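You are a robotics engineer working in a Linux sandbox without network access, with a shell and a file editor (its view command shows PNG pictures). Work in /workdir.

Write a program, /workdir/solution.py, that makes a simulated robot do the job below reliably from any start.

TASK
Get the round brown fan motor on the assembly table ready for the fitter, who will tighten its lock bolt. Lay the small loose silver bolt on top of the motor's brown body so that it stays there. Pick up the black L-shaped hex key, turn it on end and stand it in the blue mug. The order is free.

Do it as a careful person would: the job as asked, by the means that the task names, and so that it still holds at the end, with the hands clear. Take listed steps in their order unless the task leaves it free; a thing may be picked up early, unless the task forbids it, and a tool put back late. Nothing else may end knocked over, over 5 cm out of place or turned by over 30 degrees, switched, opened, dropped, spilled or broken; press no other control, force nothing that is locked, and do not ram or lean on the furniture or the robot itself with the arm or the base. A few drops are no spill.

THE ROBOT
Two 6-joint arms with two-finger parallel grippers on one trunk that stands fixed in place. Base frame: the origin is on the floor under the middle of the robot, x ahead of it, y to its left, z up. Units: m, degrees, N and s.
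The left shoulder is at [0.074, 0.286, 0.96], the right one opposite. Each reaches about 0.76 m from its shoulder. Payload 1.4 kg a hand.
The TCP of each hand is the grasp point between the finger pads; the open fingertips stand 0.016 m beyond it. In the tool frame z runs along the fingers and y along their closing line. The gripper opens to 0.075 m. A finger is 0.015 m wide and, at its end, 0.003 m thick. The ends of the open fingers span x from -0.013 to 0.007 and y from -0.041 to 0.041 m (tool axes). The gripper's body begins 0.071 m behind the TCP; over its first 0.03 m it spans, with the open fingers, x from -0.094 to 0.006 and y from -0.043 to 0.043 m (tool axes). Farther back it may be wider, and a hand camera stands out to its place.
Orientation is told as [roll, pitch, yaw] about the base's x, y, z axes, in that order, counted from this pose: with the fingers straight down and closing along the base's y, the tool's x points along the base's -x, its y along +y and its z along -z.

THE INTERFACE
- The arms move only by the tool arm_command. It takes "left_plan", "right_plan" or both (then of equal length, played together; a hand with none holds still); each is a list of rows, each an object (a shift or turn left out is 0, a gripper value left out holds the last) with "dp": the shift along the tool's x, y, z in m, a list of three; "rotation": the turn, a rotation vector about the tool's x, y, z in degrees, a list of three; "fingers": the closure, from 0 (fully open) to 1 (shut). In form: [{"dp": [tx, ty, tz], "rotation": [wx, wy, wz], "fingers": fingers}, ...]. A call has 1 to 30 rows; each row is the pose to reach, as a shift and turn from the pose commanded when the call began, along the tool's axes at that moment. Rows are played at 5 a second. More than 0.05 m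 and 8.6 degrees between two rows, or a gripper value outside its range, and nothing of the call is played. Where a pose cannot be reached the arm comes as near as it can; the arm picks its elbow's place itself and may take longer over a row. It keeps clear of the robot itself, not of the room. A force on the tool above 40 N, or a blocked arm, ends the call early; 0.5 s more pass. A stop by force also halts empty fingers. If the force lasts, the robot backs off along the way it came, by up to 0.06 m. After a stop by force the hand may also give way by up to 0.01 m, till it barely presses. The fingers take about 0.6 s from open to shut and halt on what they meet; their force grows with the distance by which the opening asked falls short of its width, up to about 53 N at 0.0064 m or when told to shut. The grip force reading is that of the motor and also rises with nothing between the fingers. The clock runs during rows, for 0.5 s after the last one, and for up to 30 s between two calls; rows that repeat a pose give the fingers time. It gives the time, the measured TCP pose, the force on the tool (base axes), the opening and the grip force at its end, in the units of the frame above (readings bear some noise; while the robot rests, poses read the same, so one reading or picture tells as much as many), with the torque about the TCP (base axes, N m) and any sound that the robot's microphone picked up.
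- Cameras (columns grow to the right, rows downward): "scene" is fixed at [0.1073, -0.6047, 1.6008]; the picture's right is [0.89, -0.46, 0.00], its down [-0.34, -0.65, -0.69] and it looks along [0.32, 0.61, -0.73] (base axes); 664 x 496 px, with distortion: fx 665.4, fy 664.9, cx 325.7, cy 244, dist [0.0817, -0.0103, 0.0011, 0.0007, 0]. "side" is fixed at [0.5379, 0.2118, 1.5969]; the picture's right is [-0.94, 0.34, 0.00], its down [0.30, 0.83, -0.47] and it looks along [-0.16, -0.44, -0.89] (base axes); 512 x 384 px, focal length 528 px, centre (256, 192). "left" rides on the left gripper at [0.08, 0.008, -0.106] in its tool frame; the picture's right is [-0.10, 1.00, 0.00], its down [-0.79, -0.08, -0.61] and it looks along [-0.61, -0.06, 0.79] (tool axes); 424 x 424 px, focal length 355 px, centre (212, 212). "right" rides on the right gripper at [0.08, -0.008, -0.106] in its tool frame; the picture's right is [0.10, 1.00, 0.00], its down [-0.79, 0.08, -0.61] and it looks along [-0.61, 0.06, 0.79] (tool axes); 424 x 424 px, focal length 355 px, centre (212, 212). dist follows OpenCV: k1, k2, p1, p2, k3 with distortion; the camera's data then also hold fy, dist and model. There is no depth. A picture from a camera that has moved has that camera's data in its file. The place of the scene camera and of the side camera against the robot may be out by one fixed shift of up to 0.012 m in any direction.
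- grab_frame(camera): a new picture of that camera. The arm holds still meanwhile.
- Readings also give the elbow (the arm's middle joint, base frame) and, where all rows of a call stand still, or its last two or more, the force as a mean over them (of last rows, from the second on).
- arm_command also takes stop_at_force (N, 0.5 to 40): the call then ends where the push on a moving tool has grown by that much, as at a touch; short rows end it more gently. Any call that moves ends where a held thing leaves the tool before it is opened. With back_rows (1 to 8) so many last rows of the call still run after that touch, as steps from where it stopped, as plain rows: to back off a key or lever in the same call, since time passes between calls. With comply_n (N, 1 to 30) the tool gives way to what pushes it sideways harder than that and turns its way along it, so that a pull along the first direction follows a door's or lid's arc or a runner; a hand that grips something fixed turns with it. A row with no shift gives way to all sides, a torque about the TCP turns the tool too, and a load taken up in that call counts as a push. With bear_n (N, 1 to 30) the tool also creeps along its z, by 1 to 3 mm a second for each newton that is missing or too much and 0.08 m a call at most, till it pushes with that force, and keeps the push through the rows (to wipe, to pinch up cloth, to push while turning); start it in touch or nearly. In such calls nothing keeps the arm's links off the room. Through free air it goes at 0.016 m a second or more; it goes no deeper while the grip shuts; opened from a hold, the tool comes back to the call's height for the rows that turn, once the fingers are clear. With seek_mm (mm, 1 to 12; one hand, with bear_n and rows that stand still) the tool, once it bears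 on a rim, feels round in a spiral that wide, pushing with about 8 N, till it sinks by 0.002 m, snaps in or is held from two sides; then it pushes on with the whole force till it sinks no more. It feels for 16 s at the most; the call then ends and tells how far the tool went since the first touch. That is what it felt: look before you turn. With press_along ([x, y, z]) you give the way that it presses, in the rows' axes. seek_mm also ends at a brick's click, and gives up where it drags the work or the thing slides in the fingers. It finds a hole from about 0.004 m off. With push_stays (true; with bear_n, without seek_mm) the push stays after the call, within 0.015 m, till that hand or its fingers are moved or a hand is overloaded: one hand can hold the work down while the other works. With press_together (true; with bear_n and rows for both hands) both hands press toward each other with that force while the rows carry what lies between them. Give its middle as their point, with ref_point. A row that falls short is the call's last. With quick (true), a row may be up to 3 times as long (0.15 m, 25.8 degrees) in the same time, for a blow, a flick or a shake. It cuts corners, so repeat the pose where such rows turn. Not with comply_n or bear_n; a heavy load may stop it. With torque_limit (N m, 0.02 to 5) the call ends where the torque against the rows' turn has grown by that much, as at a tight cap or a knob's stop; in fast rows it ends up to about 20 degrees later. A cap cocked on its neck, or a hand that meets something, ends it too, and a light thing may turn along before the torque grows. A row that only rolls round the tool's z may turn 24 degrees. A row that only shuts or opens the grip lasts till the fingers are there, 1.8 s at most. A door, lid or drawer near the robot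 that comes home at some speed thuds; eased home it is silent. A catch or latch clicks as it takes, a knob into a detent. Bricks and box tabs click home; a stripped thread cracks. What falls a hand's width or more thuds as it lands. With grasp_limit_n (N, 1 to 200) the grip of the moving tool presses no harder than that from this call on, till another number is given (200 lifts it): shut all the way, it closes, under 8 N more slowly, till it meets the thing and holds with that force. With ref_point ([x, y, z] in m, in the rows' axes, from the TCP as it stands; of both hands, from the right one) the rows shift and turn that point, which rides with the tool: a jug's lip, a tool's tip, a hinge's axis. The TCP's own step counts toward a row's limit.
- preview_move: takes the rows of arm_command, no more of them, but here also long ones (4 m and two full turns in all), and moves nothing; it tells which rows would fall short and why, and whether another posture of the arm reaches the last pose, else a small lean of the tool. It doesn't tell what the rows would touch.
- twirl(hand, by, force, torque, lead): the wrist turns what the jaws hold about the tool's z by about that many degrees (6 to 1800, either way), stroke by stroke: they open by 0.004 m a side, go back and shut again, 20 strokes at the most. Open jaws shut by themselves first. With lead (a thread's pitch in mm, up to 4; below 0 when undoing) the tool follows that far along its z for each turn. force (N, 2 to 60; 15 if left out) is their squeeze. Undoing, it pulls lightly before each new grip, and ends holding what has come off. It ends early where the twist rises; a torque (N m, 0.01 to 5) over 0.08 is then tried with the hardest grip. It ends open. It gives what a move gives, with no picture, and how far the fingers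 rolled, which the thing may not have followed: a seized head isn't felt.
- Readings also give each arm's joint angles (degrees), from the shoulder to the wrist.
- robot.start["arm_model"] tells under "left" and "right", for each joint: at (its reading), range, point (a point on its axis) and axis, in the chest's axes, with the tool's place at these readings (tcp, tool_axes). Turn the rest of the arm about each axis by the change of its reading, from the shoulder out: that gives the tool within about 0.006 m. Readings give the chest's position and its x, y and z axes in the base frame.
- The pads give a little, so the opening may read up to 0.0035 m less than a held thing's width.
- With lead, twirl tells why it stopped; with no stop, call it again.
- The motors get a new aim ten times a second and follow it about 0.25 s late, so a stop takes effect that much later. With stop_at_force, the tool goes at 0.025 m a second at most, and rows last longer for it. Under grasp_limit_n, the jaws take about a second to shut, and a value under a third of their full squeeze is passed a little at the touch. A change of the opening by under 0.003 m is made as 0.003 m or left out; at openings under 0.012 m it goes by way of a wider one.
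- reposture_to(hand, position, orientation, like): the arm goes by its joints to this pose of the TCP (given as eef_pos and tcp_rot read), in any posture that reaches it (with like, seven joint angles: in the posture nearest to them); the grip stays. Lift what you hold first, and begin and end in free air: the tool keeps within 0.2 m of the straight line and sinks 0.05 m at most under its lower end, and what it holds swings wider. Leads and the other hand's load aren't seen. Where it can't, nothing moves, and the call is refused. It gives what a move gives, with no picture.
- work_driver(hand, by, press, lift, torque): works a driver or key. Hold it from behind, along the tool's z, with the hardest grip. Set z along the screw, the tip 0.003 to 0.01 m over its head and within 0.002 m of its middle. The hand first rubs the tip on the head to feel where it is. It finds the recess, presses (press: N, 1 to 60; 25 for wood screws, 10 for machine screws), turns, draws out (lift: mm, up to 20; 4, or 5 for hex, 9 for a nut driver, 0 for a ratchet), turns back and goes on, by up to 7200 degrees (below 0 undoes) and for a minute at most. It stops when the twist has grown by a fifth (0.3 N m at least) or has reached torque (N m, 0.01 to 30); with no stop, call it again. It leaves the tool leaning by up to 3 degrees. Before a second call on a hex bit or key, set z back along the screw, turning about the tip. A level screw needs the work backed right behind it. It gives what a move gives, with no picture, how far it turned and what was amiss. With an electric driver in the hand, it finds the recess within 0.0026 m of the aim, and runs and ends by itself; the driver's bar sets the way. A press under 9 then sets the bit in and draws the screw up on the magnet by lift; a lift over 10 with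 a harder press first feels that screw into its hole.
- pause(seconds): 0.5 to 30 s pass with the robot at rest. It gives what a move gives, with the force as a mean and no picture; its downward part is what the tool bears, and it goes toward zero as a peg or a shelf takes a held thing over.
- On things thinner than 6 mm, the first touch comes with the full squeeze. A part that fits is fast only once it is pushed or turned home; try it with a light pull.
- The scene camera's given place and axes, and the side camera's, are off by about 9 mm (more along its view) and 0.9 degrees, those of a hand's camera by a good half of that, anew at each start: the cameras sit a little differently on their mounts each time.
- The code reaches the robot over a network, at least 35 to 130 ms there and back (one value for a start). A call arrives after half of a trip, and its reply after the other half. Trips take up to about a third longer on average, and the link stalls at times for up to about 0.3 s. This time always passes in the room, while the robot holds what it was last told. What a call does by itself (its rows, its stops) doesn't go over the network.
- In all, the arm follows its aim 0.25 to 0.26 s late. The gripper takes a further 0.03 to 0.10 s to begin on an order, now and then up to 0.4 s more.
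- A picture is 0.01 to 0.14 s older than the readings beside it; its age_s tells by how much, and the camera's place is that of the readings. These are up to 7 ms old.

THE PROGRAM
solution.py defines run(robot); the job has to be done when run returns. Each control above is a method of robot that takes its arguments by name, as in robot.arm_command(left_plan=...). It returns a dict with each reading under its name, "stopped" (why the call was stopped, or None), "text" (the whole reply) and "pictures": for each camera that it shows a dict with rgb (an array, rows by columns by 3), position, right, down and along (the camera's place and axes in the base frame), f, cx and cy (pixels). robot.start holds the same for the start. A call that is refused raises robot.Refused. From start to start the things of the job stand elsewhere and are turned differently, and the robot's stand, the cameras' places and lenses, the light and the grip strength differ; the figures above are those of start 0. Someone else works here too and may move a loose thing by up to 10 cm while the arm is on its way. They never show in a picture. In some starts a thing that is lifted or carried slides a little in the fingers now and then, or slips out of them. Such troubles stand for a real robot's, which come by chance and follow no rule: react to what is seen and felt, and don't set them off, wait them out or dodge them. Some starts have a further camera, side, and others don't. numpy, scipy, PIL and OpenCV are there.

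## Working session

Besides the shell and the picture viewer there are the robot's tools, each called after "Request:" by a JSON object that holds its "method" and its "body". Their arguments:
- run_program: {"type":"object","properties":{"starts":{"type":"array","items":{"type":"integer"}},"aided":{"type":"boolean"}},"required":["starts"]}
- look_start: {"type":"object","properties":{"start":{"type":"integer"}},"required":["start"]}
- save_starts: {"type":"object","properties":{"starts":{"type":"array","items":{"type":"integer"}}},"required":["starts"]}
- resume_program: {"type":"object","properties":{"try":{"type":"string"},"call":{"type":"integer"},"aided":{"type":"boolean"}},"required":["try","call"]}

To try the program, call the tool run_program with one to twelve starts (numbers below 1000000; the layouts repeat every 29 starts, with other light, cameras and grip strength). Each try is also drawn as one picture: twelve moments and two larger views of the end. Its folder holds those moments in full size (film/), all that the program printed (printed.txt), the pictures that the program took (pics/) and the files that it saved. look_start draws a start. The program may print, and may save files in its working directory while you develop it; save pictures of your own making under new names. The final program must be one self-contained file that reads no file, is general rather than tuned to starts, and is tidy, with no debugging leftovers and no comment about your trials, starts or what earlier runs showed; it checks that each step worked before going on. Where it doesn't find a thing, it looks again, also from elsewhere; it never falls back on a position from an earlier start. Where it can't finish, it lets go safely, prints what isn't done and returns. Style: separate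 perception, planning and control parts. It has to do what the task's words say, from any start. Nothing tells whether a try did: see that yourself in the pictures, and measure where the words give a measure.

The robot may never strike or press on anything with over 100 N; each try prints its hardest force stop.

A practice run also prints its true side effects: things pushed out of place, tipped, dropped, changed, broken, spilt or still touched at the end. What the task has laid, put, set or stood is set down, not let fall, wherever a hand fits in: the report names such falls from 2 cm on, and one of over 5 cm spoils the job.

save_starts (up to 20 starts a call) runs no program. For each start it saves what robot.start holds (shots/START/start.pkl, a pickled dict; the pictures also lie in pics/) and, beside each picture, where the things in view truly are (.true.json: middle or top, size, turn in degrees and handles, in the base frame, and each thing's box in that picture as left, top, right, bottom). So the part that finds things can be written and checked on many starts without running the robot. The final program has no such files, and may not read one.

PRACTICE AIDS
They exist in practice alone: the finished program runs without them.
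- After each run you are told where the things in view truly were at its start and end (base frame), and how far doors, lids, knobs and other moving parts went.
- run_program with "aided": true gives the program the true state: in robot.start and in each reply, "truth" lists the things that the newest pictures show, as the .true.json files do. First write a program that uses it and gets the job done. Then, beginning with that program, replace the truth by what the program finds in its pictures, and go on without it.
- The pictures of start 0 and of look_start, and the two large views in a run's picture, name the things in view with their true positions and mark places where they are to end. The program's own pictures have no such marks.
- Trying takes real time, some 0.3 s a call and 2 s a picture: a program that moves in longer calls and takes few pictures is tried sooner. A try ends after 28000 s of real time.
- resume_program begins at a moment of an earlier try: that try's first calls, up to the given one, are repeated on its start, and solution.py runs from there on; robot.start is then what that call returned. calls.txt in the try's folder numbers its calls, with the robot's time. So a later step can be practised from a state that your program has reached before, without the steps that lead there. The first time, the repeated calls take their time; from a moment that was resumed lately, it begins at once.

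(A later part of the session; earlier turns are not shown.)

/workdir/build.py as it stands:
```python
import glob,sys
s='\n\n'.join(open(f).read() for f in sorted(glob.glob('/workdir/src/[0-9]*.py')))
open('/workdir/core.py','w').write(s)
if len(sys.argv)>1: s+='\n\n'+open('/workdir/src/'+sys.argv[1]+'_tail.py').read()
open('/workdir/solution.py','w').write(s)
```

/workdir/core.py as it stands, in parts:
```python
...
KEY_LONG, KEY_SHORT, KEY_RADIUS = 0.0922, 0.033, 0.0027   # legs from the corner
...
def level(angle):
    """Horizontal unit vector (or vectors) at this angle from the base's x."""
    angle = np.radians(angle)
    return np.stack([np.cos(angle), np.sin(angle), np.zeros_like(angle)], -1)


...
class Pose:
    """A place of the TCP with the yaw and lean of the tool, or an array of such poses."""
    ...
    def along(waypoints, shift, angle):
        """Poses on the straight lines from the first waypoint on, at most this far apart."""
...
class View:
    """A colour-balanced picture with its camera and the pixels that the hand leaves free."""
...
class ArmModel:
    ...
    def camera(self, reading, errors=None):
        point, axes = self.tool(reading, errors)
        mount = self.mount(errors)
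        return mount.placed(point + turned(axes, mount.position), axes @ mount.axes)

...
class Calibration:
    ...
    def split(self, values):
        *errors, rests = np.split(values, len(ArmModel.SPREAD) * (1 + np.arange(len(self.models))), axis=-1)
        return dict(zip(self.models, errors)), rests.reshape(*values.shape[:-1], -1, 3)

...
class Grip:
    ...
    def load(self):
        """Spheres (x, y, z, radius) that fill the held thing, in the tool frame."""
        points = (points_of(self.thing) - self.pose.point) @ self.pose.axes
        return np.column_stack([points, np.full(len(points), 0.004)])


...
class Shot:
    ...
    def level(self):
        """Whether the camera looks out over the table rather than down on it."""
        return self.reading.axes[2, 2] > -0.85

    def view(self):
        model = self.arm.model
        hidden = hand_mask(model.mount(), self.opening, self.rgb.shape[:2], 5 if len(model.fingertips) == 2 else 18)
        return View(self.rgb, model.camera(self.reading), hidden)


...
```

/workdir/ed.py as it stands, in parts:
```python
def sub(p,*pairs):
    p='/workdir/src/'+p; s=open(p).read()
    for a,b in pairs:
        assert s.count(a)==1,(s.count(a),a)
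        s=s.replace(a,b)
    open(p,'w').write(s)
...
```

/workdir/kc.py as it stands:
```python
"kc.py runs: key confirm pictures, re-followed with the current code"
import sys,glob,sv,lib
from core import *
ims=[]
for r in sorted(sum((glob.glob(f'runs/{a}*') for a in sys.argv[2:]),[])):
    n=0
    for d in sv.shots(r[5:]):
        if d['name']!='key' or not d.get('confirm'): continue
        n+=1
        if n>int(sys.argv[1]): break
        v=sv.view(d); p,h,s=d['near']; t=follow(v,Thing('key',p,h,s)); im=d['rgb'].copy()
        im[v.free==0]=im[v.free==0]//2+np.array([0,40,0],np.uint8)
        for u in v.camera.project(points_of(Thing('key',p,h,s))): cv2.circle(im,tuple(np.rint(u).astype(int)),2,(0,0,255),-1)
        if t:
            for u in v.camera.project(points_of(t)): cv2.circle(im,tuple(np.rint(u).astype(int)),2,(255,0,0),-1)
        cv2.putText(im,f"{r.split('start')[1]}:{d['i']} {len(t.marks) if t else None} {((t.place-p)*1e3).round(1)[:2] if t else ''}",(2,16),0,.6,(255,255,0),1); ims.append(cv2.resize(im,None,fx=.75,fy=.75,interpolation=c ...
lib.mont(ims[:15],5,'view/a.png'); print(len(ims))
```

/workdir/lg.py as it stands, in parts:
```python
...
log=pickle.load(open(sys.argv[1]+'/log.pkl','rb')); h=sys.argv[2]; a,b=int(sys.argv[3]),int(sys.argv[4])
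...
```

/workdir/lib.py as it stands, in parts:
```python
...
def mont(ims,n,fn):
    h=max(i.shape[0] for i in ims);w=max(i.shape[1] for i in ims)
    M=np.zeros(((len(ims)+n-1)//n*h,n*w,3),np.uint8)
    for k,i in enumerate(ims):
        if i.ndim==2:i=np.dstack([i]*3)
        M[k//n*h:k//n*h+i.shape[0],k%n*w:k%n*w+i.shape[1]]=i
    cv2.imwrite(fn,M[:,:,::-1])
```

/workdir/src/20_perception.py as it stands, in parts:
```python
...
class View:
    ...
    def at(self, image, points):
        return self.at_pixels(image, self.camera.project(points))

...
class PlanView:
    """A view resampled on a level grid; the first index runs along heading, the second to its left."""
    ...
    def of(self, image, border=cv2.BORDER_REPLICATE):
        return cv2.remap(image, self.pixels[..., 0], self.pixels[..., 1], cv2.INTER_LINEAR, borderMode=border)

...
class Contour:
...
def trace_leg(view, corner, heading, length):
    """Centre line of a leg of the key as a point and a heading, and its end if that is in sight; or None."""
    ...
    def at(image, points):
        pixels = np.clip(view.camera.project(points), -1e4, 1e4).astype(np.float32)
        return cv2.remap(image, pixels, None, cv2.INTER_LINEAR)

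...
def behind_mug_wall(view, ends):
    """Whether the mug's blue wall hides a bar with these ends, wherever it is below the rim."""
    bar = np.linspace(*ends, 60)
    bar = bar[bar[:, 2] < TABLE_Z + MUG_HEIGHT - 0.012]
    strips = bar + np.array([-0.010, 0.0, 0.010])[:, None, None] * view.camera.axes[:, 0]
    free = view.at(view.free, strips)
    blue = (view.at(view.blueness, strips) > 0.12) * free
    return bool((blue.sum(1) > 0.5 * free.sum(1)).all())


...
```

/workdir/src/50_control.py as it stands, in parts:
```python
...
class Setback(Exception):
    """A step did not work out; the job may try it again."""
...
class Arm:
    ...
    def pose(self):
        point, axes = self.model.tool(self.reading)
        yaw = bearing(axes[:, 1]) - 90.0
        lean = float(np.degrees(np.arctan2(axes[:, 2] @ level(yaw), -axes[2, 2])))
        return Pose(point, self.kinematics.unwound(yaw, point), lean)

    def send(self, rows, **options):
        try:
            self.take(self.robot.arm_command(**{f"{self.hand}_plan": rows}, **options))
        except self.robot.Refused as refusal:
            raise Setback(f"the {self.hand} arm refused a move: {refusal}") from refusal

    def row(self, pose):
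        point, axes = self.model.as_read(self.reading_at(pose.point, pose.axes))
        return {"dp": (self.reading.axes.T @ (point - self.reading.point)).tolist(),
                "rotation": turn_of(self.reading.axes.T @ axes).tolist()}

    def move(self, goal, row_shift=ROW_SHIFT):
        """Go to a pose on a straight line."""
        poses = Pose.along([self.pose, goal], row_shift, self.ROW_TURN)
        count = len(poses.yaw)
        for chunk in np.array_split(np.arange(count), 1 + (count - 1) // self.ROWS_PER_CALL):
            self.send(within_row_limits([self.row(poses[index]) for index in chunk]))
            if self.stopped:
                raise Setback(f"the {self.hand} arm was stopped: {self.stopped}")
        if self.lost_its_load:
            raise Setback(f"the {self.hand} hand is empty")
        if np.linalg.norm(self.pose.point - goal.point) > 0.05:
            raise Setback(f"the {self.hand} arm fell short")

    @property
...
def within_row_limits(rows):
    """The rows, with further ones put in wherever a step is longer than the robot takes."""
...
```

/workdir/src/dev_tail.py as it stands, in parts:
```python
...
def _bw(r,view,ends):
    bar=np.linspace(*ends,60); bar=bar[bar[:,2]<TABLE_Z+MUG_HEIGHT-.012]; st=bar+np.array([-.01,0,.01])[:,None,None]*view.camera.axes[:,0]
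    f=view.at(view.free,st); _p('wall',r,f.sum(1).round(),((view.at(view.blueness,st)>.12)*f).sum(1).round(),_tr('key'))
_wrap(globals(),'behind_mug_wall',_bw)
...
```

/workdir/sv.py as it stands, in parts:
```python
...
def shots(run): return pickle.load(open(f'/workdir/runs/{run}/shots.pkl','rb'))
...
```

View /workdir/view/a.png

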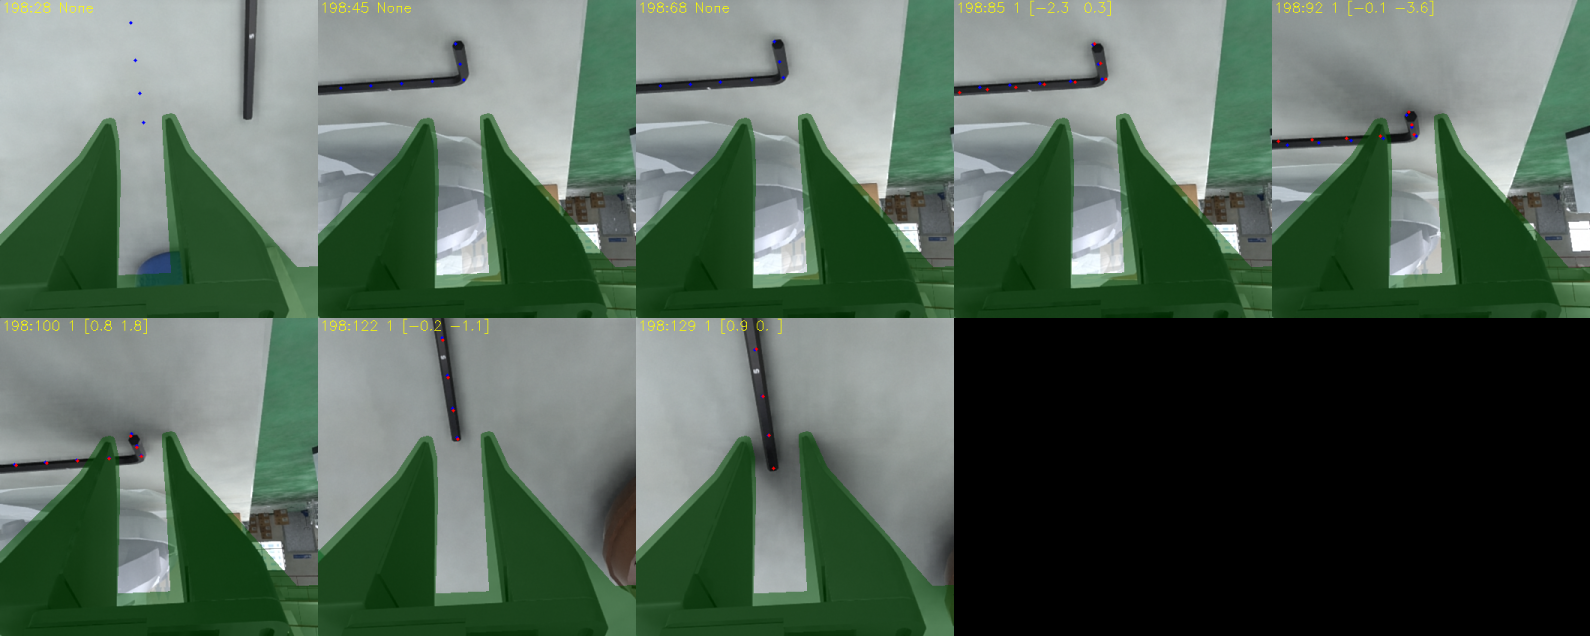

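```bash
cd /workdir && sed -n 290,358p src/20_perception.py; cat > d1.py <<'E'
import sv
from core import *
np.set_printoptions(precision=2,suppress=True,linewidth=200)
for d in sv.shots('019_start198'):
    if d['i'] in (45,85) and d.get('confirm'):
        v=sv.view(d); p,h,s=d['near']
        print(d['i'],trace_leg(v,p,h,KEY_LONG),trace_leg(v,p,h+90*s,KEY_SHORT))
        plan=PlanView(v,p,[(0.010,KEY_LONG+.014),(-.011,.011)],0.0004,h)
        light=plan.of(v.light); flank = np.minimum(light[:, :4].mean(1), light[:, -4:].mean(1))
        dark = np.clip((0.75 - light / (flank[:, None] + 1)) / 0.25, 0, 1)
        print((dark.sum(1)*.4)[::8],plan.free.all(1)[::8]*1, flank[::8])
E
python3 d1.py
```

```text
# --- hex key ---------------------------------------------------------------
def find_key(view, near=None, search=0.2):
    """The key lying on the table: a thin dark L with pale table on both sides."""
    plan = search_area(view, KEY_RADIUS, 0.0015, near, search)
    light = plan.of(view.light)
    behind = cv2.morphologyEx(light, cv2.MORPH_CLOSE, plan.disc(0.017))
    dark = np.clip((1 - light / (behind + 5) - 0.2) / 0.3, 0, 1) * plan.free
    wide = np.where(plan.free, cv2.dilate(dark, np.ones((3, 3))), 0.3)
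    table = np.where(plan.free, table_like(view, plan) * (1 - dark), 0.4)
    anchors = np.argwhere((dark > 0.5) & (cv2.blur(table, (plan.cells(0.025),) * 2) > 0.3))
    if len(anchors) == 0:
        return None
    anchors = anchors[::1 + len(anchors) // 4000]
    angles, lead = np.arange(0.0, 360.0, 2.0), 0.010
    long_leg = np.linspace(0.0, KEY_LONG - lead - 0.006, 9)
    straight = plan.lookup(wide, anchors[:, None, None] + pattern(long_leg, 0, angles, plan.step)).mean(2)
    anchor, angle = np.unravel_index(np.argsort(-straight, axis=None)[:3000], straight.shape)

    def mean_of(image, along, across):
        return plan.lookup(image, anchors[anchor, None] + pattern(along, across, angles[angle], plan.step)).mean(1)

    stem = (straight[anchor, angle] * mean_of(table, long_leg[:, None], [-0.009, 0.009])
            - 0.5 * mean_of(dark, KEY_LONG - lead + np.array([0.010, 0.016]), 0)
            - 0.5 * mean_of(dark, -lead - np.array([0.008, 0.014]), 0))
    short_leg = np.linspace(0.010, KEY_SHORT - 0.004, 4)
    scores = np.array([0.6 * stem + 0.4 * mean_of(wide, -lead, side * short_leg)
                       * (0.5 + 0.5 * mean_of(table, [[-lead - 0.009], [-lead + 0.009]], side * short_leg))
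                       for side in (-1, 1)])
    side, best = np.unravel_index(np.argmax(scores), scores.shape)
    if scores[side, best] < 0.62:
        return None
    heading = angles[angle[best]]
    corner = plan.points[tuple(anchors[anchor[best]])] - lead * level(heading)
    key = Thing("key", corner, heading, 2 * int(side) - 1, float(scores[side, best]))
    return follow_key(view, key) or replace(key, marks=[(np.zeros(3), view.camera.project(corner))])


def trace_leg(view, corner, heading, length):
    """Centre line of a leg of the key as a point and a heading, and its end if that is in sight; or None."""
    plan = PlanView(view, corner, [(0.009, length + 0.020), (-0.009, 0.009)], 0.0004, heading)
    light = plan.of(view.light)
    flank = np.minimum(light[:, :4].mean(1), light[:, -4:].mean(1))
    dark = np.clip((0.75 - light / (flank[:, None] + 1)) / 0.25, 0, 1)
    width = dark.sum(1) * plan.step
    clear = plan.free.all(1) & (flank > 0.6 * np.percentile(flank, 80))
    solid = clear & (width > 0.003) & (width < 0.011)
    used = solid & (plan.first < length - 0.006)
    if used.sum() < 12:
        return None
    middle = (dark @ plan.second) / (dark.sum(1) + 1e-9)
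    for _ in range(3):
        slant, offset = np.polyfit(plan.first[used], middle[used], 1)
        misses = np.abs(middle - slant * plan.first - offset)
        used &= misses < max(0.0004, 2.5 * np.median(misses[used]))
    point, heading = corner + offset * level(heading + 90.0), heading + np.degrees(np.arctan(slant))
    last = np.flatnonzero(solid & (misses < 0.002)).max(initial=0)
    if last + 12 >= len(width) or not clear[last - 5:last + 12].all() or width[last + 6:last + 12].max() > 0.001:
        return point, heading, None
    reach = plan.first[last - 5] + plan.step * (np.minimum(width[last - 5:last + 12] / np.median(width[used]), 1).sum() - 0.5)
    sight = point + reach * level(heading) - view.camera.position
    reach -= 0.6 * KEY_RADIUS * abs(sight @ level(heading) / sight[2])
    return point, heading, point + reach * level(heading)


def follow_key(view, key):
    """The key near where it was, from its long leg and from those of its ends that are in sight."""
    for _ in range(2):
45 None (array([0.29, 0.33, 0.78]), np.float64(-104.39759843659995), array([0.28, 0.3 , 0.78]))
[11.98 11.81 11.93 11.88 12.08 11.84 12.13 11.92 12.14 11.89 11.89 11.83 11.96 11.71 11.85 11.99 11.89 11.89 12.03 11.86 12.01 11.9  12.12 12.09 12.14 12.53 12.4  12.22 12.04 11.89 11.69] [1 1 1 1 1 1 1 1 1 1 1 1 1 1 1 1 1 1 1 1 1 1 0 0 0 0 0 0 0 0 0] [146.95 149.11 152.08 156.55 159.01 155.67 154.18 151.62 148.94 147.73 146.11 144.45 143.5  143.64 145.   144.12 149.27 155.45 158.32 158.82 157.38 159.23 159.55 158.97 156.64 153.16 148.54 143.45
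 138.13 132.98 128.75]
85 (array([0.29, 0.33, 0.78]), np.float64(-11.297300577617566), None) (array([0.29, 0.33, 0.78]), np.float64(-104.40383718467481), array([0.28, 0.3 , 0.78]))
[12.35 12.16 12.22 12.39 12.28 12.44 12.22 11.98 12.23 12.11 12.1  11.03 12.01 12.28 12.16 12.02 12.11 12.08 12.26 12.13 12.01 12.42 12.01 12.   12.06 12.12 12.77 12.99 12.95 12.86 12.74] [1 1 1 1 1 1 1 1 1 1 1 1 1 1 1 1 1 1 1 1 1 1 1 0 0 0 0 0 0 0 0] [158.92 162.29 153.57 152.05 153.97 146.29 156.14 146.92 143.82 145.35 140.77 152.96 149.2  153.21 154.92 152.36 162.33 155.56 157.38 162.66 153.47 160.25 155.06 147.77 156.82 148.4  153.1  161.31
 160.64 157.65 154.4 ]
```

```bash
cd /workdir && cat runs/019_start184/trace.txt | cut -c1-170 | sed 's/  */ /g' | sed -n 8,60p; ls runs/019_start184/pics | head -40; cat lg.py
```

```text
16 glance right mug [0.639 0.083 0.781] h0 s0.99 err[-4. 2. 1.] (0.553 0.013 0.919 y33 l40) mis20 n3 t2
18 glance right key [ 0.429 -0.023 0.783] h174 s1.00 err[-4. -0. 1.] (0.349 -0.061 0.905 y41 l10) mis23 n3 t2
18 post [0.648 0.272 0.78 ] h0 s1.72
20 glance right key [ 0.428 -0.025 0.783] h174 s1.00 err[-5. -2. 1.] (0.376 -0.016 0.859 y-5 l1) mis23 n3 t2
23 lower (0.413 -0.023 0.796 y-6 l-4) miss [-1.6 -1.9 32.5]
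24 SETBACK the key is no longer where it was
24 confirm key None shift None
29 glance right mug [0.639 0.079 0.782] h0 s0.97 err[-4. -3. 2.] (0.548 0.020 0.916 y33 l39) mis28 n3 t2
31 glance right key [ 0.446 -0.114 0.783] h180 s0.92 err[-6. -1. 1.] (0.349 -0.056 0.912 y41 l11) mis28 n4 t2
31 post [0.652 0.272 0.78 ] h0 s1.72
33 glance right key [ 0.445 -0.117 0.783] h179 s1.00 err[-8. -3. 1.] (0.394 -0.114 0.859 y0 l1) mis28 n4 t2
36 lower (0.431 -0.116 0.796 y-1 l-8) miss [ 1.4 0.5 37.9]
37 confirm key [ 0.444 -0.116 0.783] h179 s1.00 err[-9. -3. 1.] shift [-1.4 0.3 0. ]
41 lower (0.429 -0.116 0.796 y-1 l-8) miss [-3.1 0.3 6.6]
43 feel True miss [0.1 0.4 0.1] F [1.2 0.9 4.6] w 0.026
44 confirm key [ 0.444 -0.115 0.783] h180 s1.00 err[-9. -2. 1.] shift [0. 1.4 0. ]
44 along 0.1 key
45 closed right key 0.0047 rev 1 worth 0.7 (0.429 -0.115 0.796 y-0 l-8)
46 MISS right (0.429 -0.119 0.856 y-0 l-8) (0.424 -0.120 0.834 y-1 l-9)
48 glance right mug [0.636 0.081 0.781] h0 s0.86 err[-7. -1. 1.] (0.567 0.031 0.941 y33 l40) mis31 n4 t2
51 lower (0.634 0.080 0.867 y33 l70) miss [-1.4 0.1 85.6]
55 feel False miss [-0.2 1.1 47.2] F [3.4 2.3 1.9] w 0.0047
56 lower (0.634 0.080 0.867 y33 l70) miss [-1.1 0.2 24. ]
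58 lower (0.641 0.084 0.867 y33 l70) miss [ 0.6 -1.5 9.9]
61 feel True miss [ 6.3 3.9 -3.7] F [-1.2 0.3 3.3] w 0.0047
62 wall False [35. 35. 35.] [ 2. 35. 35.] [[0.652, 0.105, 0.831], 39.0, 80, [0.783, 0.878]]
62 SETBACK the key is not inside the mug
63 MISS right (0.647 0.088 0.980 y33 l73) (0.646 0.085 0.938 y33 l68)
65 glance right mug None (0.568 0.037 0.947 y34 l42) mis31 n4 t2
67 glance right mug [0.585 0.044 0.781] h0 s0.83 err[-4. -3. 1.] (0.543 0.018 0.905 y34 l39) mis31 n5 t2
69 glance right mug [0.585 0.043 0.781] h0 s0.86 err[-4. -4. 1.] (0.520 0.001 0.934 y33 l35) mis31 n5 t2
73 lower (0.583 0.041 0.867 y33 l70) miss [-0.9 -0.9 88.8]
76 feel False miss [-0.8 -0.7 45.5] F [-0.4 0.8 2.1] w 0.0047
77 lower (0.583 0.041 0.867 y33 l70) miss [-0.5 -0.5 28.7]
79 lower (0.589 0.046 0.867 y33 l70) miss [ 1.6 0.4 13.4]
82 feel True miss [ 8.1 4.6 -4.8] F [-4.5 -1.3 4.5] w 0.0047
83 wall True [36. 36. 36.] [36. 36. 36.] [[0.602, 0.07, 0.831], 40.0, 81, [0.784, 0.879]]
85 MISS right (0.580 0.039 0.881 y33 l73) (0.578 0.037 0.859 y33 l71)
89 glance right mug [0.58 0.042 0.78 ] h0 s0.91 err[-6. -3. 0.] (0.521 0.001 0.934 y33 l36) mis39 n5 t2
89 key_in_mug 1.0 [[0.597, 0.072, 0.82], 78.0, 80, [0.77, 0.87]]
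91 glance right motor [ 0.615 -0.247 0.778] h0 s0.94 err[-9. -3. -2.] (0.521 -0.266 0.954 y5 l20) mis42 n5 t2
93 glance right bolt [ 0.41 -0.397 0.784] h81 s1.00 err[-9. -3. 0.] (0.381 -0.393 0.902 y-16 l9) mis42 n6 t2
93 post [0.644 0.268 0.78 ] h0 s1.72
95 glance right bolt [ 0.41 -0.395 0.784] h82 s1.00 err[-9. -1. 0.] (0.418 -0.395 0.827 y-9 l10) mis44 n6 t2
98 lower (0.408 -0.394 0.797 y-8 l10) miss [ 2.6 -0.1 42.8]
99 confirm bolt [ 0.411 -0.397 0.784] h78 s1.00 err[-8. -3. 0.] shift [ 1.7 -2.6 0. ]
103 lower (0.409 -0.397 0.797 y-12 l10) miss [-0.1 -0.1 6.5]
105 feel True miss [ 0.3 -0.4 -1.8] F [-0.9 -0.1 5. ] w 0.0599
106 confirm bolt [ 0.409 -0.396 0.784] h86 s1.00 err[-10. -2. 0.] shift [-3.2 1.5 0. ]
111 lower (0.406 -0.395 0.797 y-4 l10) miss [-2.3 0.8 6.7]
113 feel True miss [ 0. -0.1 -1.5] F [-0.1 0. 5.2] w 0.0599
114 confirm bolt [ 0.409 -0.396 0.784] h84 s1.00 err[-10. -2. 0.] shift [0.3 0.1 0. ]
114 along -0.8 bolt
000_left.json
000_left.png
000_right.json
000_right.png
000_scene.json
000_scene.png
000_side.json
000_side.png
004_left.json
004_left.png
006_left.json
006_left.png
008_left.json
008_left.png
011_left.json
011_left.png
015_right.json
015_right.png
017_right.json
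017_right.png
020_right.json
020_right.png
022_right.json
022_right.png
025_right.json
025_right.png
029_right.json
029_right.png
035_right.json
035_right.png
038_right.json
038_right.png
040_right.json
040_right.png
045_right.json
045_right.png
053_right.json
053_right.png
058_right.json
058_right.png
import pickle,sys,numpy as np,lib
log=pickle.load(open(sys.argv[1]+'/log.pkl','rb')); h=sys.argv[2]; a,b=int(sys.argv[3]),int(sys.argv[4])
prev=None
for i,(n,k,o) in enumerate(log):
    if h+'_eef_pos' not in o:
        if a<=i<=b: print(i,n,k)
        continue
    p=np.array(o[h+'_eef_pos']); R=lib.rot_from_reading(o[h+'_tcp_rot'])
    if a<=i<=b and prev is not None and h+'_plan' in k:
        r=k[h+'_plan']; d=prev[1]@np.array(r[-1].get('dp',[0,0,0]))
        print(i,len(r),'cmd',(d*1e3).round(1),'got',((p-prev[0])*1e3).round(1),'z',p[2],'F',o[h+'_force'],'w',o[h+'_gripper_width'],(o['stopped'] or '')[:60],{x:y for x,y in k.items() if 'plan' not in x} or '')
    prev=(p,R)
```

```bash
cd /workdir && python3 lg.py runs/019_start184 right 48 88 | cut -c1-170; ls runs/019_start184/pics | tail -n +41 | grep png | tr '\n' ' '; python3 - <<'E'
import cv2,lib,glob
fs=sorted(glob.glob('/workdir/runs/019_start184/pics/*_right.png'))
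fs=[f for f in fs if 58<=int(f.split('/')[-1][:3])<=112]
ims=[]
for f in fs:
    im=cv2.imread(f)[...,::-1].copy(); cv2.putText(im,f.split('/')[-1],(3,14),0,.5,(255,255,0),1); ims.append(im)
lib.mont(ims[:8],4,'/workdir/view/a.png')
E
```

```text
48 grab_frame {'camera': 'right'}
49 5 cmd [64.2 47.8 43.5] got [66.4 49.9 42.1] z 0.99 F [-4.1, -2.6, 0.0] w 0.0047  
50 2 cmd [ -2.1  -2.  -13.6] got [ -2.8  -1.  -19. ] z 0.971 F [11.7, 7.7, 0.3] w 0.0047  
51 1 cmd [ 0.8 -1.  -4.6] got [-0.8 -0.9 -8.8] z 0.9622 F [2.0, 0.8, -0.3] w 0.0047  
52 5 cmd [0. 0. 0.] got [ 1.   0.6 -3. ] z 0.9592 F [3.2, 2.4, 1.8] w 0.0047  {'bear_n': 2, 'press_along': [0.9477684100095857, -0.02724452280626105, 0.31779360749543234]
53 5 cmd [0. 0. 0.] got [-0.2 -0.3 -6.6] z 0.9526 F [0.4, 0.6, 1.9] w 0.0047  {'bear_n': 2, 'press_along': [0.9531906677929469, -0.027930084434771213, 0.30107716820759123
54 5 cmd [0. 0. 0.] got [  0.3   0.4 -13.6] z 0.939 F [-1.2, -1.1, 2.1] w 0.0047  {'bear_n': 2, 'press_along': [0.9563047559630353, -0.028022586054771453, 0.2910256833911
55 5 cmd [0. 0. 0.] got [  0.1   0.3 -15.1] z 0.9239 F [3.4, 2.3, 1.9] w 0.0047  {'bear_n': 2, 'press_along': [0.9573194975320675, -0.02820456086843917, 0.287652363785123
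56 2 cmd [  0.7  -0.9 -17.5] got [ -0.6  -0.7 -23.3] z 0.9006 F [-11.2, -6.9, 0.5] w 0.0047  
57 1 cmd [ 8.   4.4 -4.1] got [ 7.7  4.2 -4.2] z 0.8964 F [-8.5, -5.1, 1.5] w 0.0047  
58 1 cmd [ 0.3  0.2 -8.9] got [ 0.7 -1.4 -9.9] z 0.8865 F [-3.8, -2.6, 0.8] w 0.0047  
59 5 cmd [0. 0. 0.] got [  0.9   1.5 -10.6] z 0.8759 F [-0.9, 0.1, 4.2] w 0.0047  {'bear_n': 2, 'press_along': [0.9488760116444964, -0.025314713228597824, 0.3146322930339
60 5 cmd [0. 0. 0.] got [ 2.7  2.7 -2.6] z 0.8733 F [-2.5, -1.1, 3.3] w 0.0047  {'bear_n': 2, 'press_along': [0.9510565162951539, -0.025857875642329914, 0.307933228281379
61 5 cmd [0. 0. 0.] got [ 1.8  1.1 -0.1] z 0.8732 F [-1.2, 0.3, 3.3] w 0.0047  {'bear_n': 2, 'press_along': [0.9593139745400576, -0.0265706782833752, 0.28108841546339003]
62 grab_frame {'camera': 'right'}
63 8 cmd [ -0.3  -0.3 116.6] got [-1.1 -3.2 74.7] z 0.9479 F [2.8, 1.9, -2.4] w 0.0047  
64 5 cmd [-78.3 -51.  -12.9] got [-75.8 -47.5   5.8] z 0.9537 F [-8.7, -7.0, -3.1] w 0.0047  
65 grab_frame {'camera': 'right'}
66 2 cmd [-21.3 -19.3 -28.4] got [-24.4 -18.9 -41.6] z 0.9121 F [-0.3, -0.8, -0.4] w 0.0047  
67 grab_frame {'camera': 'right'}
68 2 cmd [-21.8 -16.9  29.3] got [-22.3 -17.1  28.4] z 0.9405 F [5.7, 3.8, -0.3] w 0.0047  
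69 grab_frame {'camera': 'right'}
70 5 cmd [59.5 39.4 59.1] got [59.6 39.8 60.5] z 1.001 F [-0.4, 0.5, 0.6] w 0.0047  
71 1 cmd [-0.  -0.4 -9.4] got [-0.2 -0.2 -6.9] z 0.9941 F [3.4, 2.2, 1.2] w 0.0047  
72 2 cmd [  0.3  -0.1 -17.5] got [ 1.1  0.3 -2.1] z 0.992 F [-1.9, -2.1, 2.6] w 0.0047  
73 3 cmd [ -0.8  -0.4 -25.4] got [ -2.   -1.4 -26.4] z 0.9656 F [-2.0, -0.6, 0.4] w 0.0047  
74 5 cmd [0. 0. 0.] got [ -0.1   0.  -14.8] z 0.9508 F [0.8, 0.6, 2.0] w 0.0047  {'bear_n': 2, 'press_along': [0.9510565162951538, -0.026395280856665232, 0.30788762878853
75 5 cmd [0. 0. 0.] got [  0.    0.3 -14.4] z 0.9364 F [-0.4, 0.5, 2.3] w 0.0047  {'bear_n': 2, 'press_along': [0.9488760116444966, -0.026412830661655923, 0.3145420113467
76 5 cmd [0. 0. 0.] got [  0.5   0.1 -14.2] z 0.9222 F [-0.4, 0.8, 2.1] w 0.0047  {'bear_n': 2, 'press_along': [0.9488760116444965, -0.025863811337954234, 0.3145876313345
77 2 cmd [  1.2   0.9 -15.6] got [  0.4   0.3 -16.8] z 0.9054 F [-4.8, -2.4, 3.2] w 0.0047  
78 2 cmd [ 7.5  5.  -8.8] got [  3.4   2.8 -17.1] z 0.8883 F [-5.0, -2.4, 0.6] w 0.0047  
79 1 cmd [ 4.1  2.3 -0.7] got [5.4 2.6 1.9] z 0.8902 F [-1.0, -0.2, 2.5] w 0.0047  
80 5 cmd [0. 0. 0.] got [ 1.8  0.9 -9.9] z 0.8803 F [-4.7, -2.6, 2.7] w 0.0047  {'bear_n': 2, 'press_along': [0.9526614812535863, -0.027026805175123486, 0.302829413924322
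81 5 cmd [0. 0. 0.] got [ 2.2  1.7 -7.7] z 0.8726 F [-2.6, -2.0, 3.5] w 0.0047  {'bear_n': 2, 'press_along': [0.9552783621223438, -0.02731472629524581, 0.2944438088808597
82 5 cmd [0. 0. 0.] got [ 2.3  1.5 -0.4] z 0.8722 F [-4.5, -1.3, 4.5] w 0.0047  {'bear_n': 2, 'press_along': [0.9602936856769433, -0.02819380812329922, 0.2775628693332361
83 grab_frame {'camera': 'right'}
84 2 cmd [0. 0. 0.] got [ 0.1  0.  -2.2] z 0.87 F [-1.1, -1.5, 2.9] w 0.0139  
85 3 cmd [-17.  -11.4  21.2] got [-19.1 -13.1  -0.8] z 0.8692 F [6.7, 4.6, -3.4] w 0.0139  
86 6 cmd [-15.6 -10.5  51.6] got [-14.3 -10.6  54.9] z 0.9241 F [2.6, 2.8, -2.5] w 0.0139  
87 2 cmd [0. 0. 0.] got [-0.4 -0.3 -0.8] z 0.9233 F [3.1, 2.9, -1.0] w 0.0749  
88 6 cmd [-37.9 -24.7  11.3] got [-39.5 -24.4  17.5] z 0.9408 F [-2.1, -2.0, -0.6] w 0.0749  
075_right.png 078_right.png 081_right.png 083_right.png 100_right.png 107_right.png 109_right.png 112_right.png 114_right.png 118_right.png 126_right.png 135_right.png 140_right.png 143_right.png 155_right.png 
```

View /workdir/view/a.png

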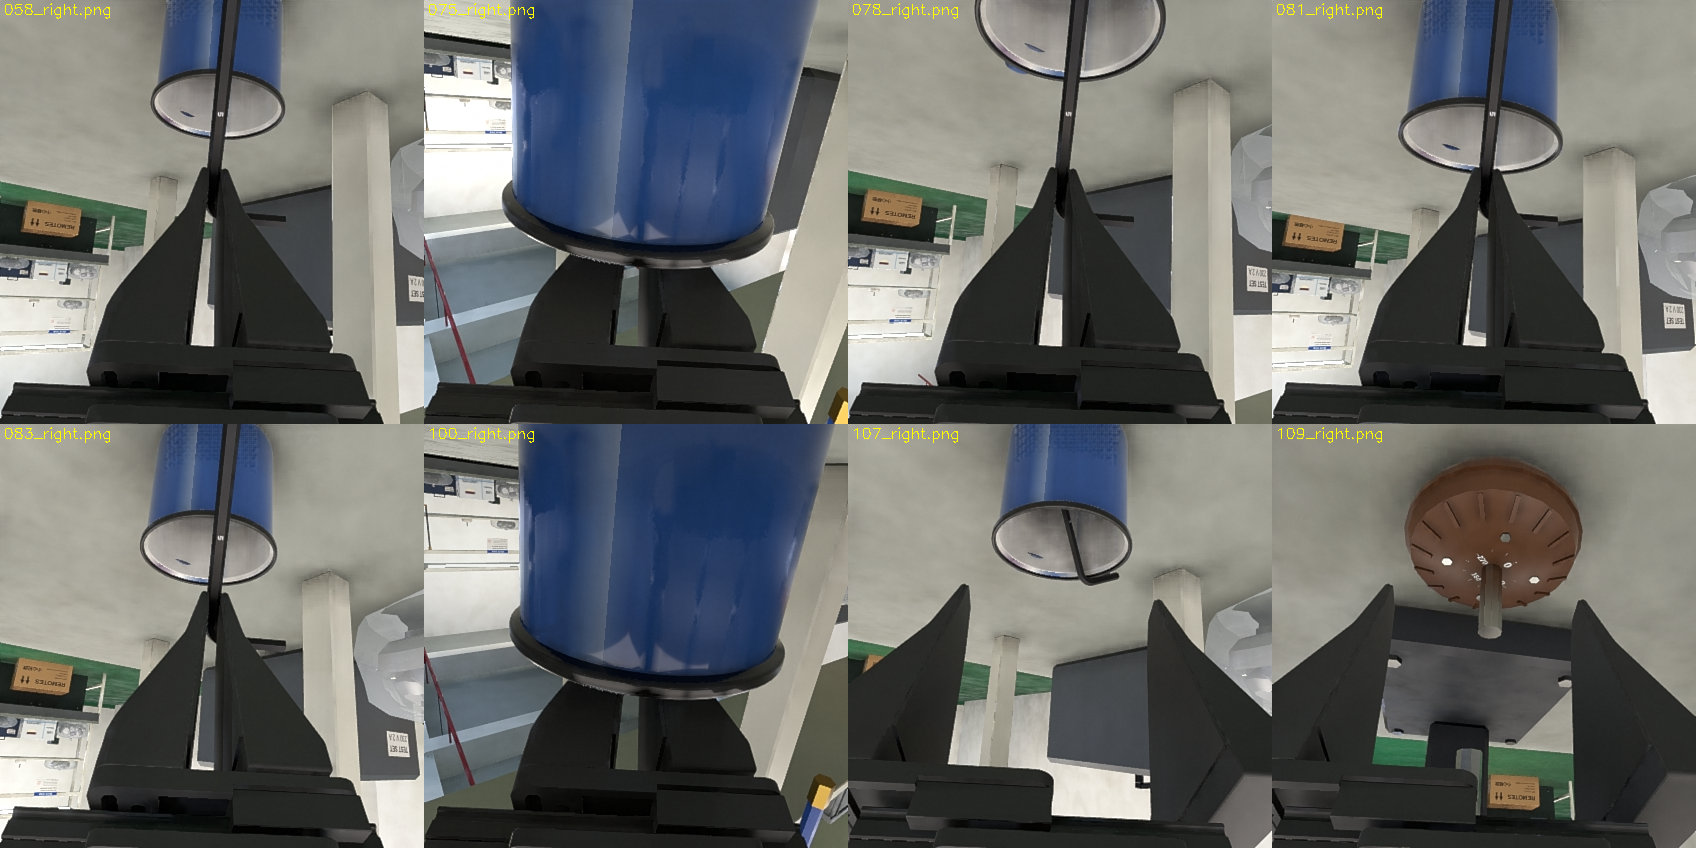

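```bash
cd /workdir && cat > d1.py <<'E'
import cv2,glob,json,numpy as np
from core import *
for f in sorted(glob.glob('runs/019_start*/pics/*_[lr]*.png')):
    j=json.load(open(f[:-4]+'.json'))
    if j['along'][2]<0.1: continue
    rgb=cv2.imread(f)[...,::-1]; v=View(rgb,None)
    if (v.blueness[20:200,150:280]>.12).mean()<.5: continue
    ex=np.median((v.colour[...,2]-v.colour[...,0])[20:200,150:280],axis=0); bl=np.median(v.blueness[20:200,150:280],axis=0); li=np.median(v.light[20:200,150:280],axis=0)
    print(f[9:],'ex',ex.min().round(),np.median(ex).round(),'bl',bl.min().round(2),np.median(bl).round(2),'li',li.min().round(),np.median(li).round(),li[bl.argmin()].round(), 'key',v.light[300:330,100:180].min().round())
E
python3 d1.py; sed -n 72,82p src/40_planning.py
```

```text
start184/pics/075_right.png ex 44.0 67.0 bl 0.12 0.26 li 111.0 117.0 131.0 key 29.0
start184/pics/100_right.png ex 41.0 60.0 bl 0.14 0.27 li 95.0 100.0 117.0 key 22.0
start187/pics/102_left.png ex 56.0 62.0 bl 0.24 0.26 li 100.0 104.0 101.0 key 20.0
start195/pics/115_right.png ex 61.0 68.0 bl 0.25 0.32 li 97.0 104.0 107.0 key 19.0
start198/pics/173_left.png ex 75.0 86.0 bl 0.23 0.3 li 128.0 137.0 145.0 key 13.0
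start216/pics/099_left.png ex 63.0 68.0 bl 0.26 0.28 li 107.0 114.0 119.0 key 13.0
start224/pics/105_right.png ex 51.0 57.0 bl 0.27 0.31 li 80.0 85.0 89.0 key 18.0
start225/pics/063_left.png ex 40.0 56.0 bl 0.2 0.22 li 84.0 97.0 88.0 key 4.0
start228/pics/116_left.png ex 63.0 75.0 bl 0.24 0.28 li 112.0 124.0 116.0 key 30.0
start231/pics/058_right.png ex 71.0 74.0 bl 0.29 0.33 li 104.0 108.0 117.0 key 23.0
    return np.stack(centres, -2), np.full(len(centres), 0.045)


class Planner:
    """Rates poses of one arm by reach and clearance, and finds routes between them."""
    LEAST_SLACK, GOOD_SLACK = 4.0, 14.0
    LEAST_CLEARANCE, GOOD_CLEARANCE = 0.004, 0.030
    CEILING = TABLE_Z + 0.25      # for the TCP, so that the wrist stays under the shelf

    def __init__(self, kinematics, mount, obstacles, opening, load=None):
        self.kinematics, self.mount, self.obstacles = kinematics, mount, obstacles
```

```bash
cd /workdir && cat > e.py <<'E'
from ed import *
sub('src/20_perception.py',
("""    blue = (view.at(view.blueness, strips) > 0.12) * free
""","""    blue = (view.at(view.colour[..., 2] - view.colour[..., 0], strips) > 20) * free      # true of its gloss as well
"""),
("""    plan = PlanView(view, corner, [(0.009, length + 0.020), (-0.009, 0.009)], 0.0004, heading)
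""","""    sight = corner - view.camera.position
    half_width = KEY_RADIUS * min(np.hypot(1.0, sight @ level(heading + 90.0) / sight[2]), 3.0)     # seen at a slant
    plan = PlanView(view, corner, [(0.009, length + 0.020), (-0.0063 - half_width, 0.0063 + half_width)], 0.0004, heading)
"""),
("(width > 0.003) & (width < 0.011)","(width > 0.003) & (width < 0.0056 + 2 * half_width)"))
sub('src/50_control.py',
('''        """Go to a pose on a straight line."""
        poses = Pose.along([self.pose, goal], row_shift, self.ROW_TURN)
        count = len(poses.yaw)
        for chunk in np.array_split(np.arange(count), 1 + (count - 1) // self.ROWS_PER_CALL):
            self.send(within_row_limits([self.row(poses[index]) for index in chunk]))
            if self.stopped:
                raise Setback(f"the {self.hand} arm was stopped: {self.stopped}")
        if self.lost_its_load:
            raise Setback(f"the {self.hand} hand is empty")
        if np.linalg.norm(self.pose.point - goal.point) > 0.05:
            raise Setback(f"the {self.hand} arm fell short")
''','''        """Go to a pose on a straight line, and make up for what the joints' friction swallows of a rise."""
        rising = goal.point[2] > self.pose.point[2] + 0.02
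        self.play(Pose.along([self.pose, goal], row_shift, self.ROW_TURN))
        if rising and self.pose.point[2] < goal.point[2] - 0.015:
            self.play(Pose.along([self.pose, goal], row_shift, self.ROW_TURN))
        if np.linalg.norm(self.pose.point - goal.point) > 0.05:
            raise Setback(f"the {self.hand} arm fell short")

    def play(self, poses):
        count = len(poses.yaw)
        for chunk in np.array_split(np.arange(count), 1 + (count - 1) // self.ROWS_PER_CALL):
            self.send(within_row_limits([self.row(poses[index]) for index in chunk]))
            if self.stopped:
                raise Setback(f"the {self.hand} arm was stopped: {self.stopped}")
        if self.lost_its_load:
            raise Setback(f"the {self.hand} hand is empty")
'''))
sub('src/dev_tail.py',("((view.at(view.blueness,st)>.12)*f)","((view.at(view.colour[...,2]-view.colour[...,0],st)>20)*f)"))
E
python3 e.py && python3 build.py dev && python3 kc.py 9 019_start198 && cat runs/019_start195/trace.txt | cut -c1-170 | sed 's/  */ /g' | grep -n -B12 -A14 "met something"
```

```text
Traceback (most recent call last):
  File "/workdir/e.py", line 2, in <module>
    sub('src/20_perception.py',
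    ~~~^^^^^^^^^^^^^^^^^^^^^^^^
  File "/workdir/ed.py", line 2, in sub
    p='/workdir/src/'+p; s=open(p).read()
                           ~~~~^^^
FileNotFoundError: [Errno 2] No such file or directory: '/workdir/src/src/20_perception.py'
```

```bash
cd /workdir && sed -i "s#sub('src/#sub('#" e.py && python3 e.py && python3 build.py dev && python3 kc.py 9 019_start198 && cat runs/019_start195/trace.txt | cut -c1-170 | sed 's/  */ /g' | grep -B12 -A14 "met something"
```

```text
8
57 glance right key [0.43 0.072 0.783] h-61 s0.94 err[-5. 0. 1.] (0.452 0.023 0.868 y-62 l-0) mis25 n4 t2
60 lower (0.471 -0.000 0.796 y-61 l-8) miss [ 0.2 2. 37. ]
61 confirm key [0.434 0.067 0.783] h-61 s0.94 err[-1. -4. 1.] shift [ 3.7 -4.6 0. ]
65 lower (0.474 -0.005 0.796 y-61 l-8) miss [ 0.4 -0.5 6.7]
67 feel True miss [ 2.3 1.2 -0.5] F [1.1 0.5 5.3] w 0.0262
68 confirm key [0.432 0.066 0.783] h-61 s0.94 err[-3. -5. 1.] shift [-1.2 -0.7 0. ]
68 along 0.1 key
69 closed right key 0.0044 rev 0 worth 1.0 (0.473 -0.006 0.796 y-61 l-8)
70 MISS right (0.477 -0.004 0.856 y-61 l-8) (0.472 -0.008 0.831 y-61 l-8)
74 glance right mug [0.44 0.185 0.783] h0 s0.83 err[-7. -5. 3.] (0.395 0.127 0.944 y52 l36) mis28 n4 t2
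77 lower (0.428 0.192 0.874 y52 l70) miss [ 0.4 0.9 92.2]
78 feel True miss [ 0.2 1.6 90.2] F [2.1 3.5 2.9] w 0.0044
78 SETBACK the key met something at the mug's mouth
82 glance right mug [0.441 0.183 0.783] h0 s0.85 err[-6. -7. 3.] (0.392 0.128 0.950 y51 l37) mis34 n4 t2
85 lower (0.430 0.190 0.874 y52 l70) miss [ 0.6 0.8 95.3]
89 feel False miss [ 0.2 1.6 47.4] F [-1.1 -1.9 2.5] w 0.0044
90 lower (0.430 0.190 0.874 y52 l70) miss [ 0.9 0.8 28.2]
92 lower (0.435 0.196 0.874 y52 l70) miss [ 1.3 2. 12.4]
94 feel True miss [4.5 6.5 0.5] F [-1.6 -2.7 3.5] w 0.0044
95 wall True [27. 27. 27.] [27. 27. 27.] [[0.463, 0.203, 0.831], -123.0, 78, [0.783, 0.878]]
101 glance right mug [0.441 0.183 0.782] h0 s0.92 err[-6. -6. 2.] (0.400 0.129 0.942 y52 l31) mis36 n4 t2
101 key_in_mug 0.94 [[0.464, 0.208, 0.83], -113.0, 74, [0.783, 0.877]]
103 glance right motor [ 0.341 -0.065 0.78 ] h0 s0.96 err[-12. -8. 0.] (0.274 -0.133 0.955 y40 l19) mis37 n4 t2
105 glance right bolt [ 0.372 -0.231 0.784] h-12 s0.87 err[-15. -8. 0.] (0.346 -0.237 0.900 y14 l10) mis37 n5 t2
105 post [0.552 0.312 0.78 ] h0 s1.34
107 glance right bolt [ 0.372 -0.229 0.784] h-10 s1.00 err[-15. -6. 0.] (0.379 -0.223 0.822 y77 l10) mis39 n5 t2
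110 lower (0.371 -0.231 0.797 y80 l10) miss [ 6.2 1. 41.3]
```

```bash
cd /workdir && python3 lg.py runs/019_start195 right 74 95 | cut -c1-110; cat > d1.py <<'E'
# first creep call after a move: how far did it get, over all logged runs
import glob,pickle,numpy as np
for r in sorted(glob.glob('runs/01[6-9]_*')):
    try: log=pickle.load(open(r+'/log.pkl','rb'))
    except Exception: continue
    pz={}; seq=[]; out=[]
    for i,(n,k,o) in enumerate(log):
        for h in('left','right'):
            if h+'_eef_pos' in o:
                z=o[h+'_eef_pos'][2]
                if h+'_plan' in k:
                    if 'bear_n' in k: seq.append(f"{(z-pz[h])*1e3:.0f}/{o[h+'_force'][2]:.0f}"); 
                    else:
                        if seq and z0>.93: out.append(' '.join(seq))
                        seq=[]; z0=z
                pz[h]=z
    print(r[5:],' | '.join(out))
E
python3 d1.py
```

```text
74 grab_frame {'camera': 'right'}
75 5 cmd [29.3 62.1 50. ] got [30.7 63.8 39.6] z 0.9949 F [0.0, -1.9, -1.2] w 0.0044  
76 1 cmd [-1.3 -1.6 -4.6] got [-1.7 -0.8 -8.3] z 0.9866 F [5.9, 8.1, 0.7] w 0.0044  
77 1 cmd [ 0.5 -0.7 -6.4] got [-0.1 -0.6 -3.6] z 0.983 F [3.0, 4.6, -0.4] w 0.0044  
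78 5 cmd [0. 0. 0.] got [-0.3  0.5 -1.9] z 0.9811 F [2.1, 3.5, 2.9] w 0.0044  {'bear_n': 2, 'press_along': [0.
79 2 cmd [ 0.8  0.6 15.7] got [-0.6 -1.8 -1.7] z 0.9794 F [-0.9, -2.0, -2.5] w 0.0044  
80 1 cmd [ 0.7  0.5 27.3] got [ 0.4  0.7 25.1] z 1.0045 F [0.0, -0.2, -3.2] w 0.0044  
81 5 cmd [-29.  -65.4 -59.1] got [-30.1 -60.7 -42.6] z 0.9619 F [-0.8, -0.8, -0.7] w 0.0044  
82 grab_frame {'camera': 'right'}
83 5 cmd [33.7 58.2 44.3] got [38.5 56.9 35.8] z 0.9977 F [3.1, 4.4, 0.6] w 0.0044  
84 1 cmd [-4.7  1.5 -6.5] got [-5.2  0.9 -9.6] z 0.9881 F [4.4, 4.5, 1.1] w 0.0044  
85 1 cmd [ 0.6  0.6 -6.9] got [ 0.1  0.5 -1. ] z 0.9871 F [3.0, 3.3, 2.0] w 0.0044  
86 5 cmd [0. 0. 0.] got [-0.1  0.1 -4.7] z 0.9824 F [0.9, -0.2, 1.9] w 0.0044  {'bear_n': 2, 'press_along': [0
87 5 cmd [0. 0. 0.] got [ -0.3   0.  -14.9] z 0.9675 F [0.3, 0.3, 1.9] w 0.0044  {'bear_n': 2, 'press_along': 
88 5 cmd [0. 0. 0.] got [  0.1   0.4 -13.6] z 0.9539 F [0.2, -0.1, 2.1] w 0.0044  {'bear_n': 2, 'press_along':
89 5 cmd [0. 0. 0.] got [  0.1   0.6 -14.8] z 0.9391 F [-1.1, -1.9, 2.5] w 0.0044  {'bear_n': 2, 'press_along'
90 2 cmd [  1.   -0.4 -18.1] got [  0.9  -0.5 -19.3] z 0.9198 F [-1.4, -1.3, 1.6] w 0.0044  
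91 1 cmd [ 5.   6.5 -8.8] got [  2.5   3.6 -16.5] z 0.9033 F [-3.4, -5.5, 1.6] w 0.0044  
92 1 cmd [ 2.6  2.9 -1.3] got [2.8 4.1 0.7] z 0.904 F [-2.0, -3.4, 1.5] w 0.0044  
93 5 cmd [0. 0. 0.] got [  0.9   1.6 -10.9] z 0.8931 F [-2.2, -2.1, 2.3] w 0.0044  {'bear_n': 2, 'press_along'
94 5 cmd [0. 0. 0.] got [ 2.1  2.7 -0.9] z 0.8922 F [-1.6, -2.7, 3.5] w 0.0044  {'bear_n': 2, 'press_along': [
95 grab_frame {'camera': 'right'}
016_start165 -15/3 -15/2 -14/2
016_start167 -14/2 -15/1 -14/2
016_start174 -2/1 -13/1 -15/3 -13/2
016_start175 -14/2 -15/2 -13/4
016_start176 -15/1 -14/1 -14/3
016_start177 -12/4 -14/3 -14/4
016_start178 -16/2 -13/1 -14/1
016_start179 -14/2 -13/2 -15/3
017_start180 -14/2 -14/2 -14/2
017_start181 -14/2 -14/2 -14/3
017_start182 -13/2 -15/3 -14/2
017_start183 -13/3 -15/3 -14/3
017_start184 -12/2 -14/1 -15/1
017_start185 -13/2 -15/2 -15/2
017_start186 -13/3 -15/2 -14/3
017_start187 -13/2 -15/2 -14/2
017_start188 -13/2 -15/2 -14/2
017_start189 -14/1 -14/2 -15/1
017_start190 -14/1 -14/3 -15/2
017_start191 -14/2 -14/2 -14/2
019_start184 -3/2 -7/2 -14/2 -15/2 | -15/2 -14/2 -14/2
019_start187 -14/1 -15/2 -14/2
019_start195 -2/3 | -5/2 -15/2 -14/2 -15/2
019_start198 -14/2 -14/2 -15/2
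019_start216 -14/1 -14/2 -15/2
019_start218 -13/3 -15/1 -14/2
019_start224 -13/4 -14/1 -14/1
019_start225 -15/2 -14/2 -14/1
019_start228 -4/0 -7/2 -15/3 -14/3
019_start231 -14/2 -14/2 -15/2
```

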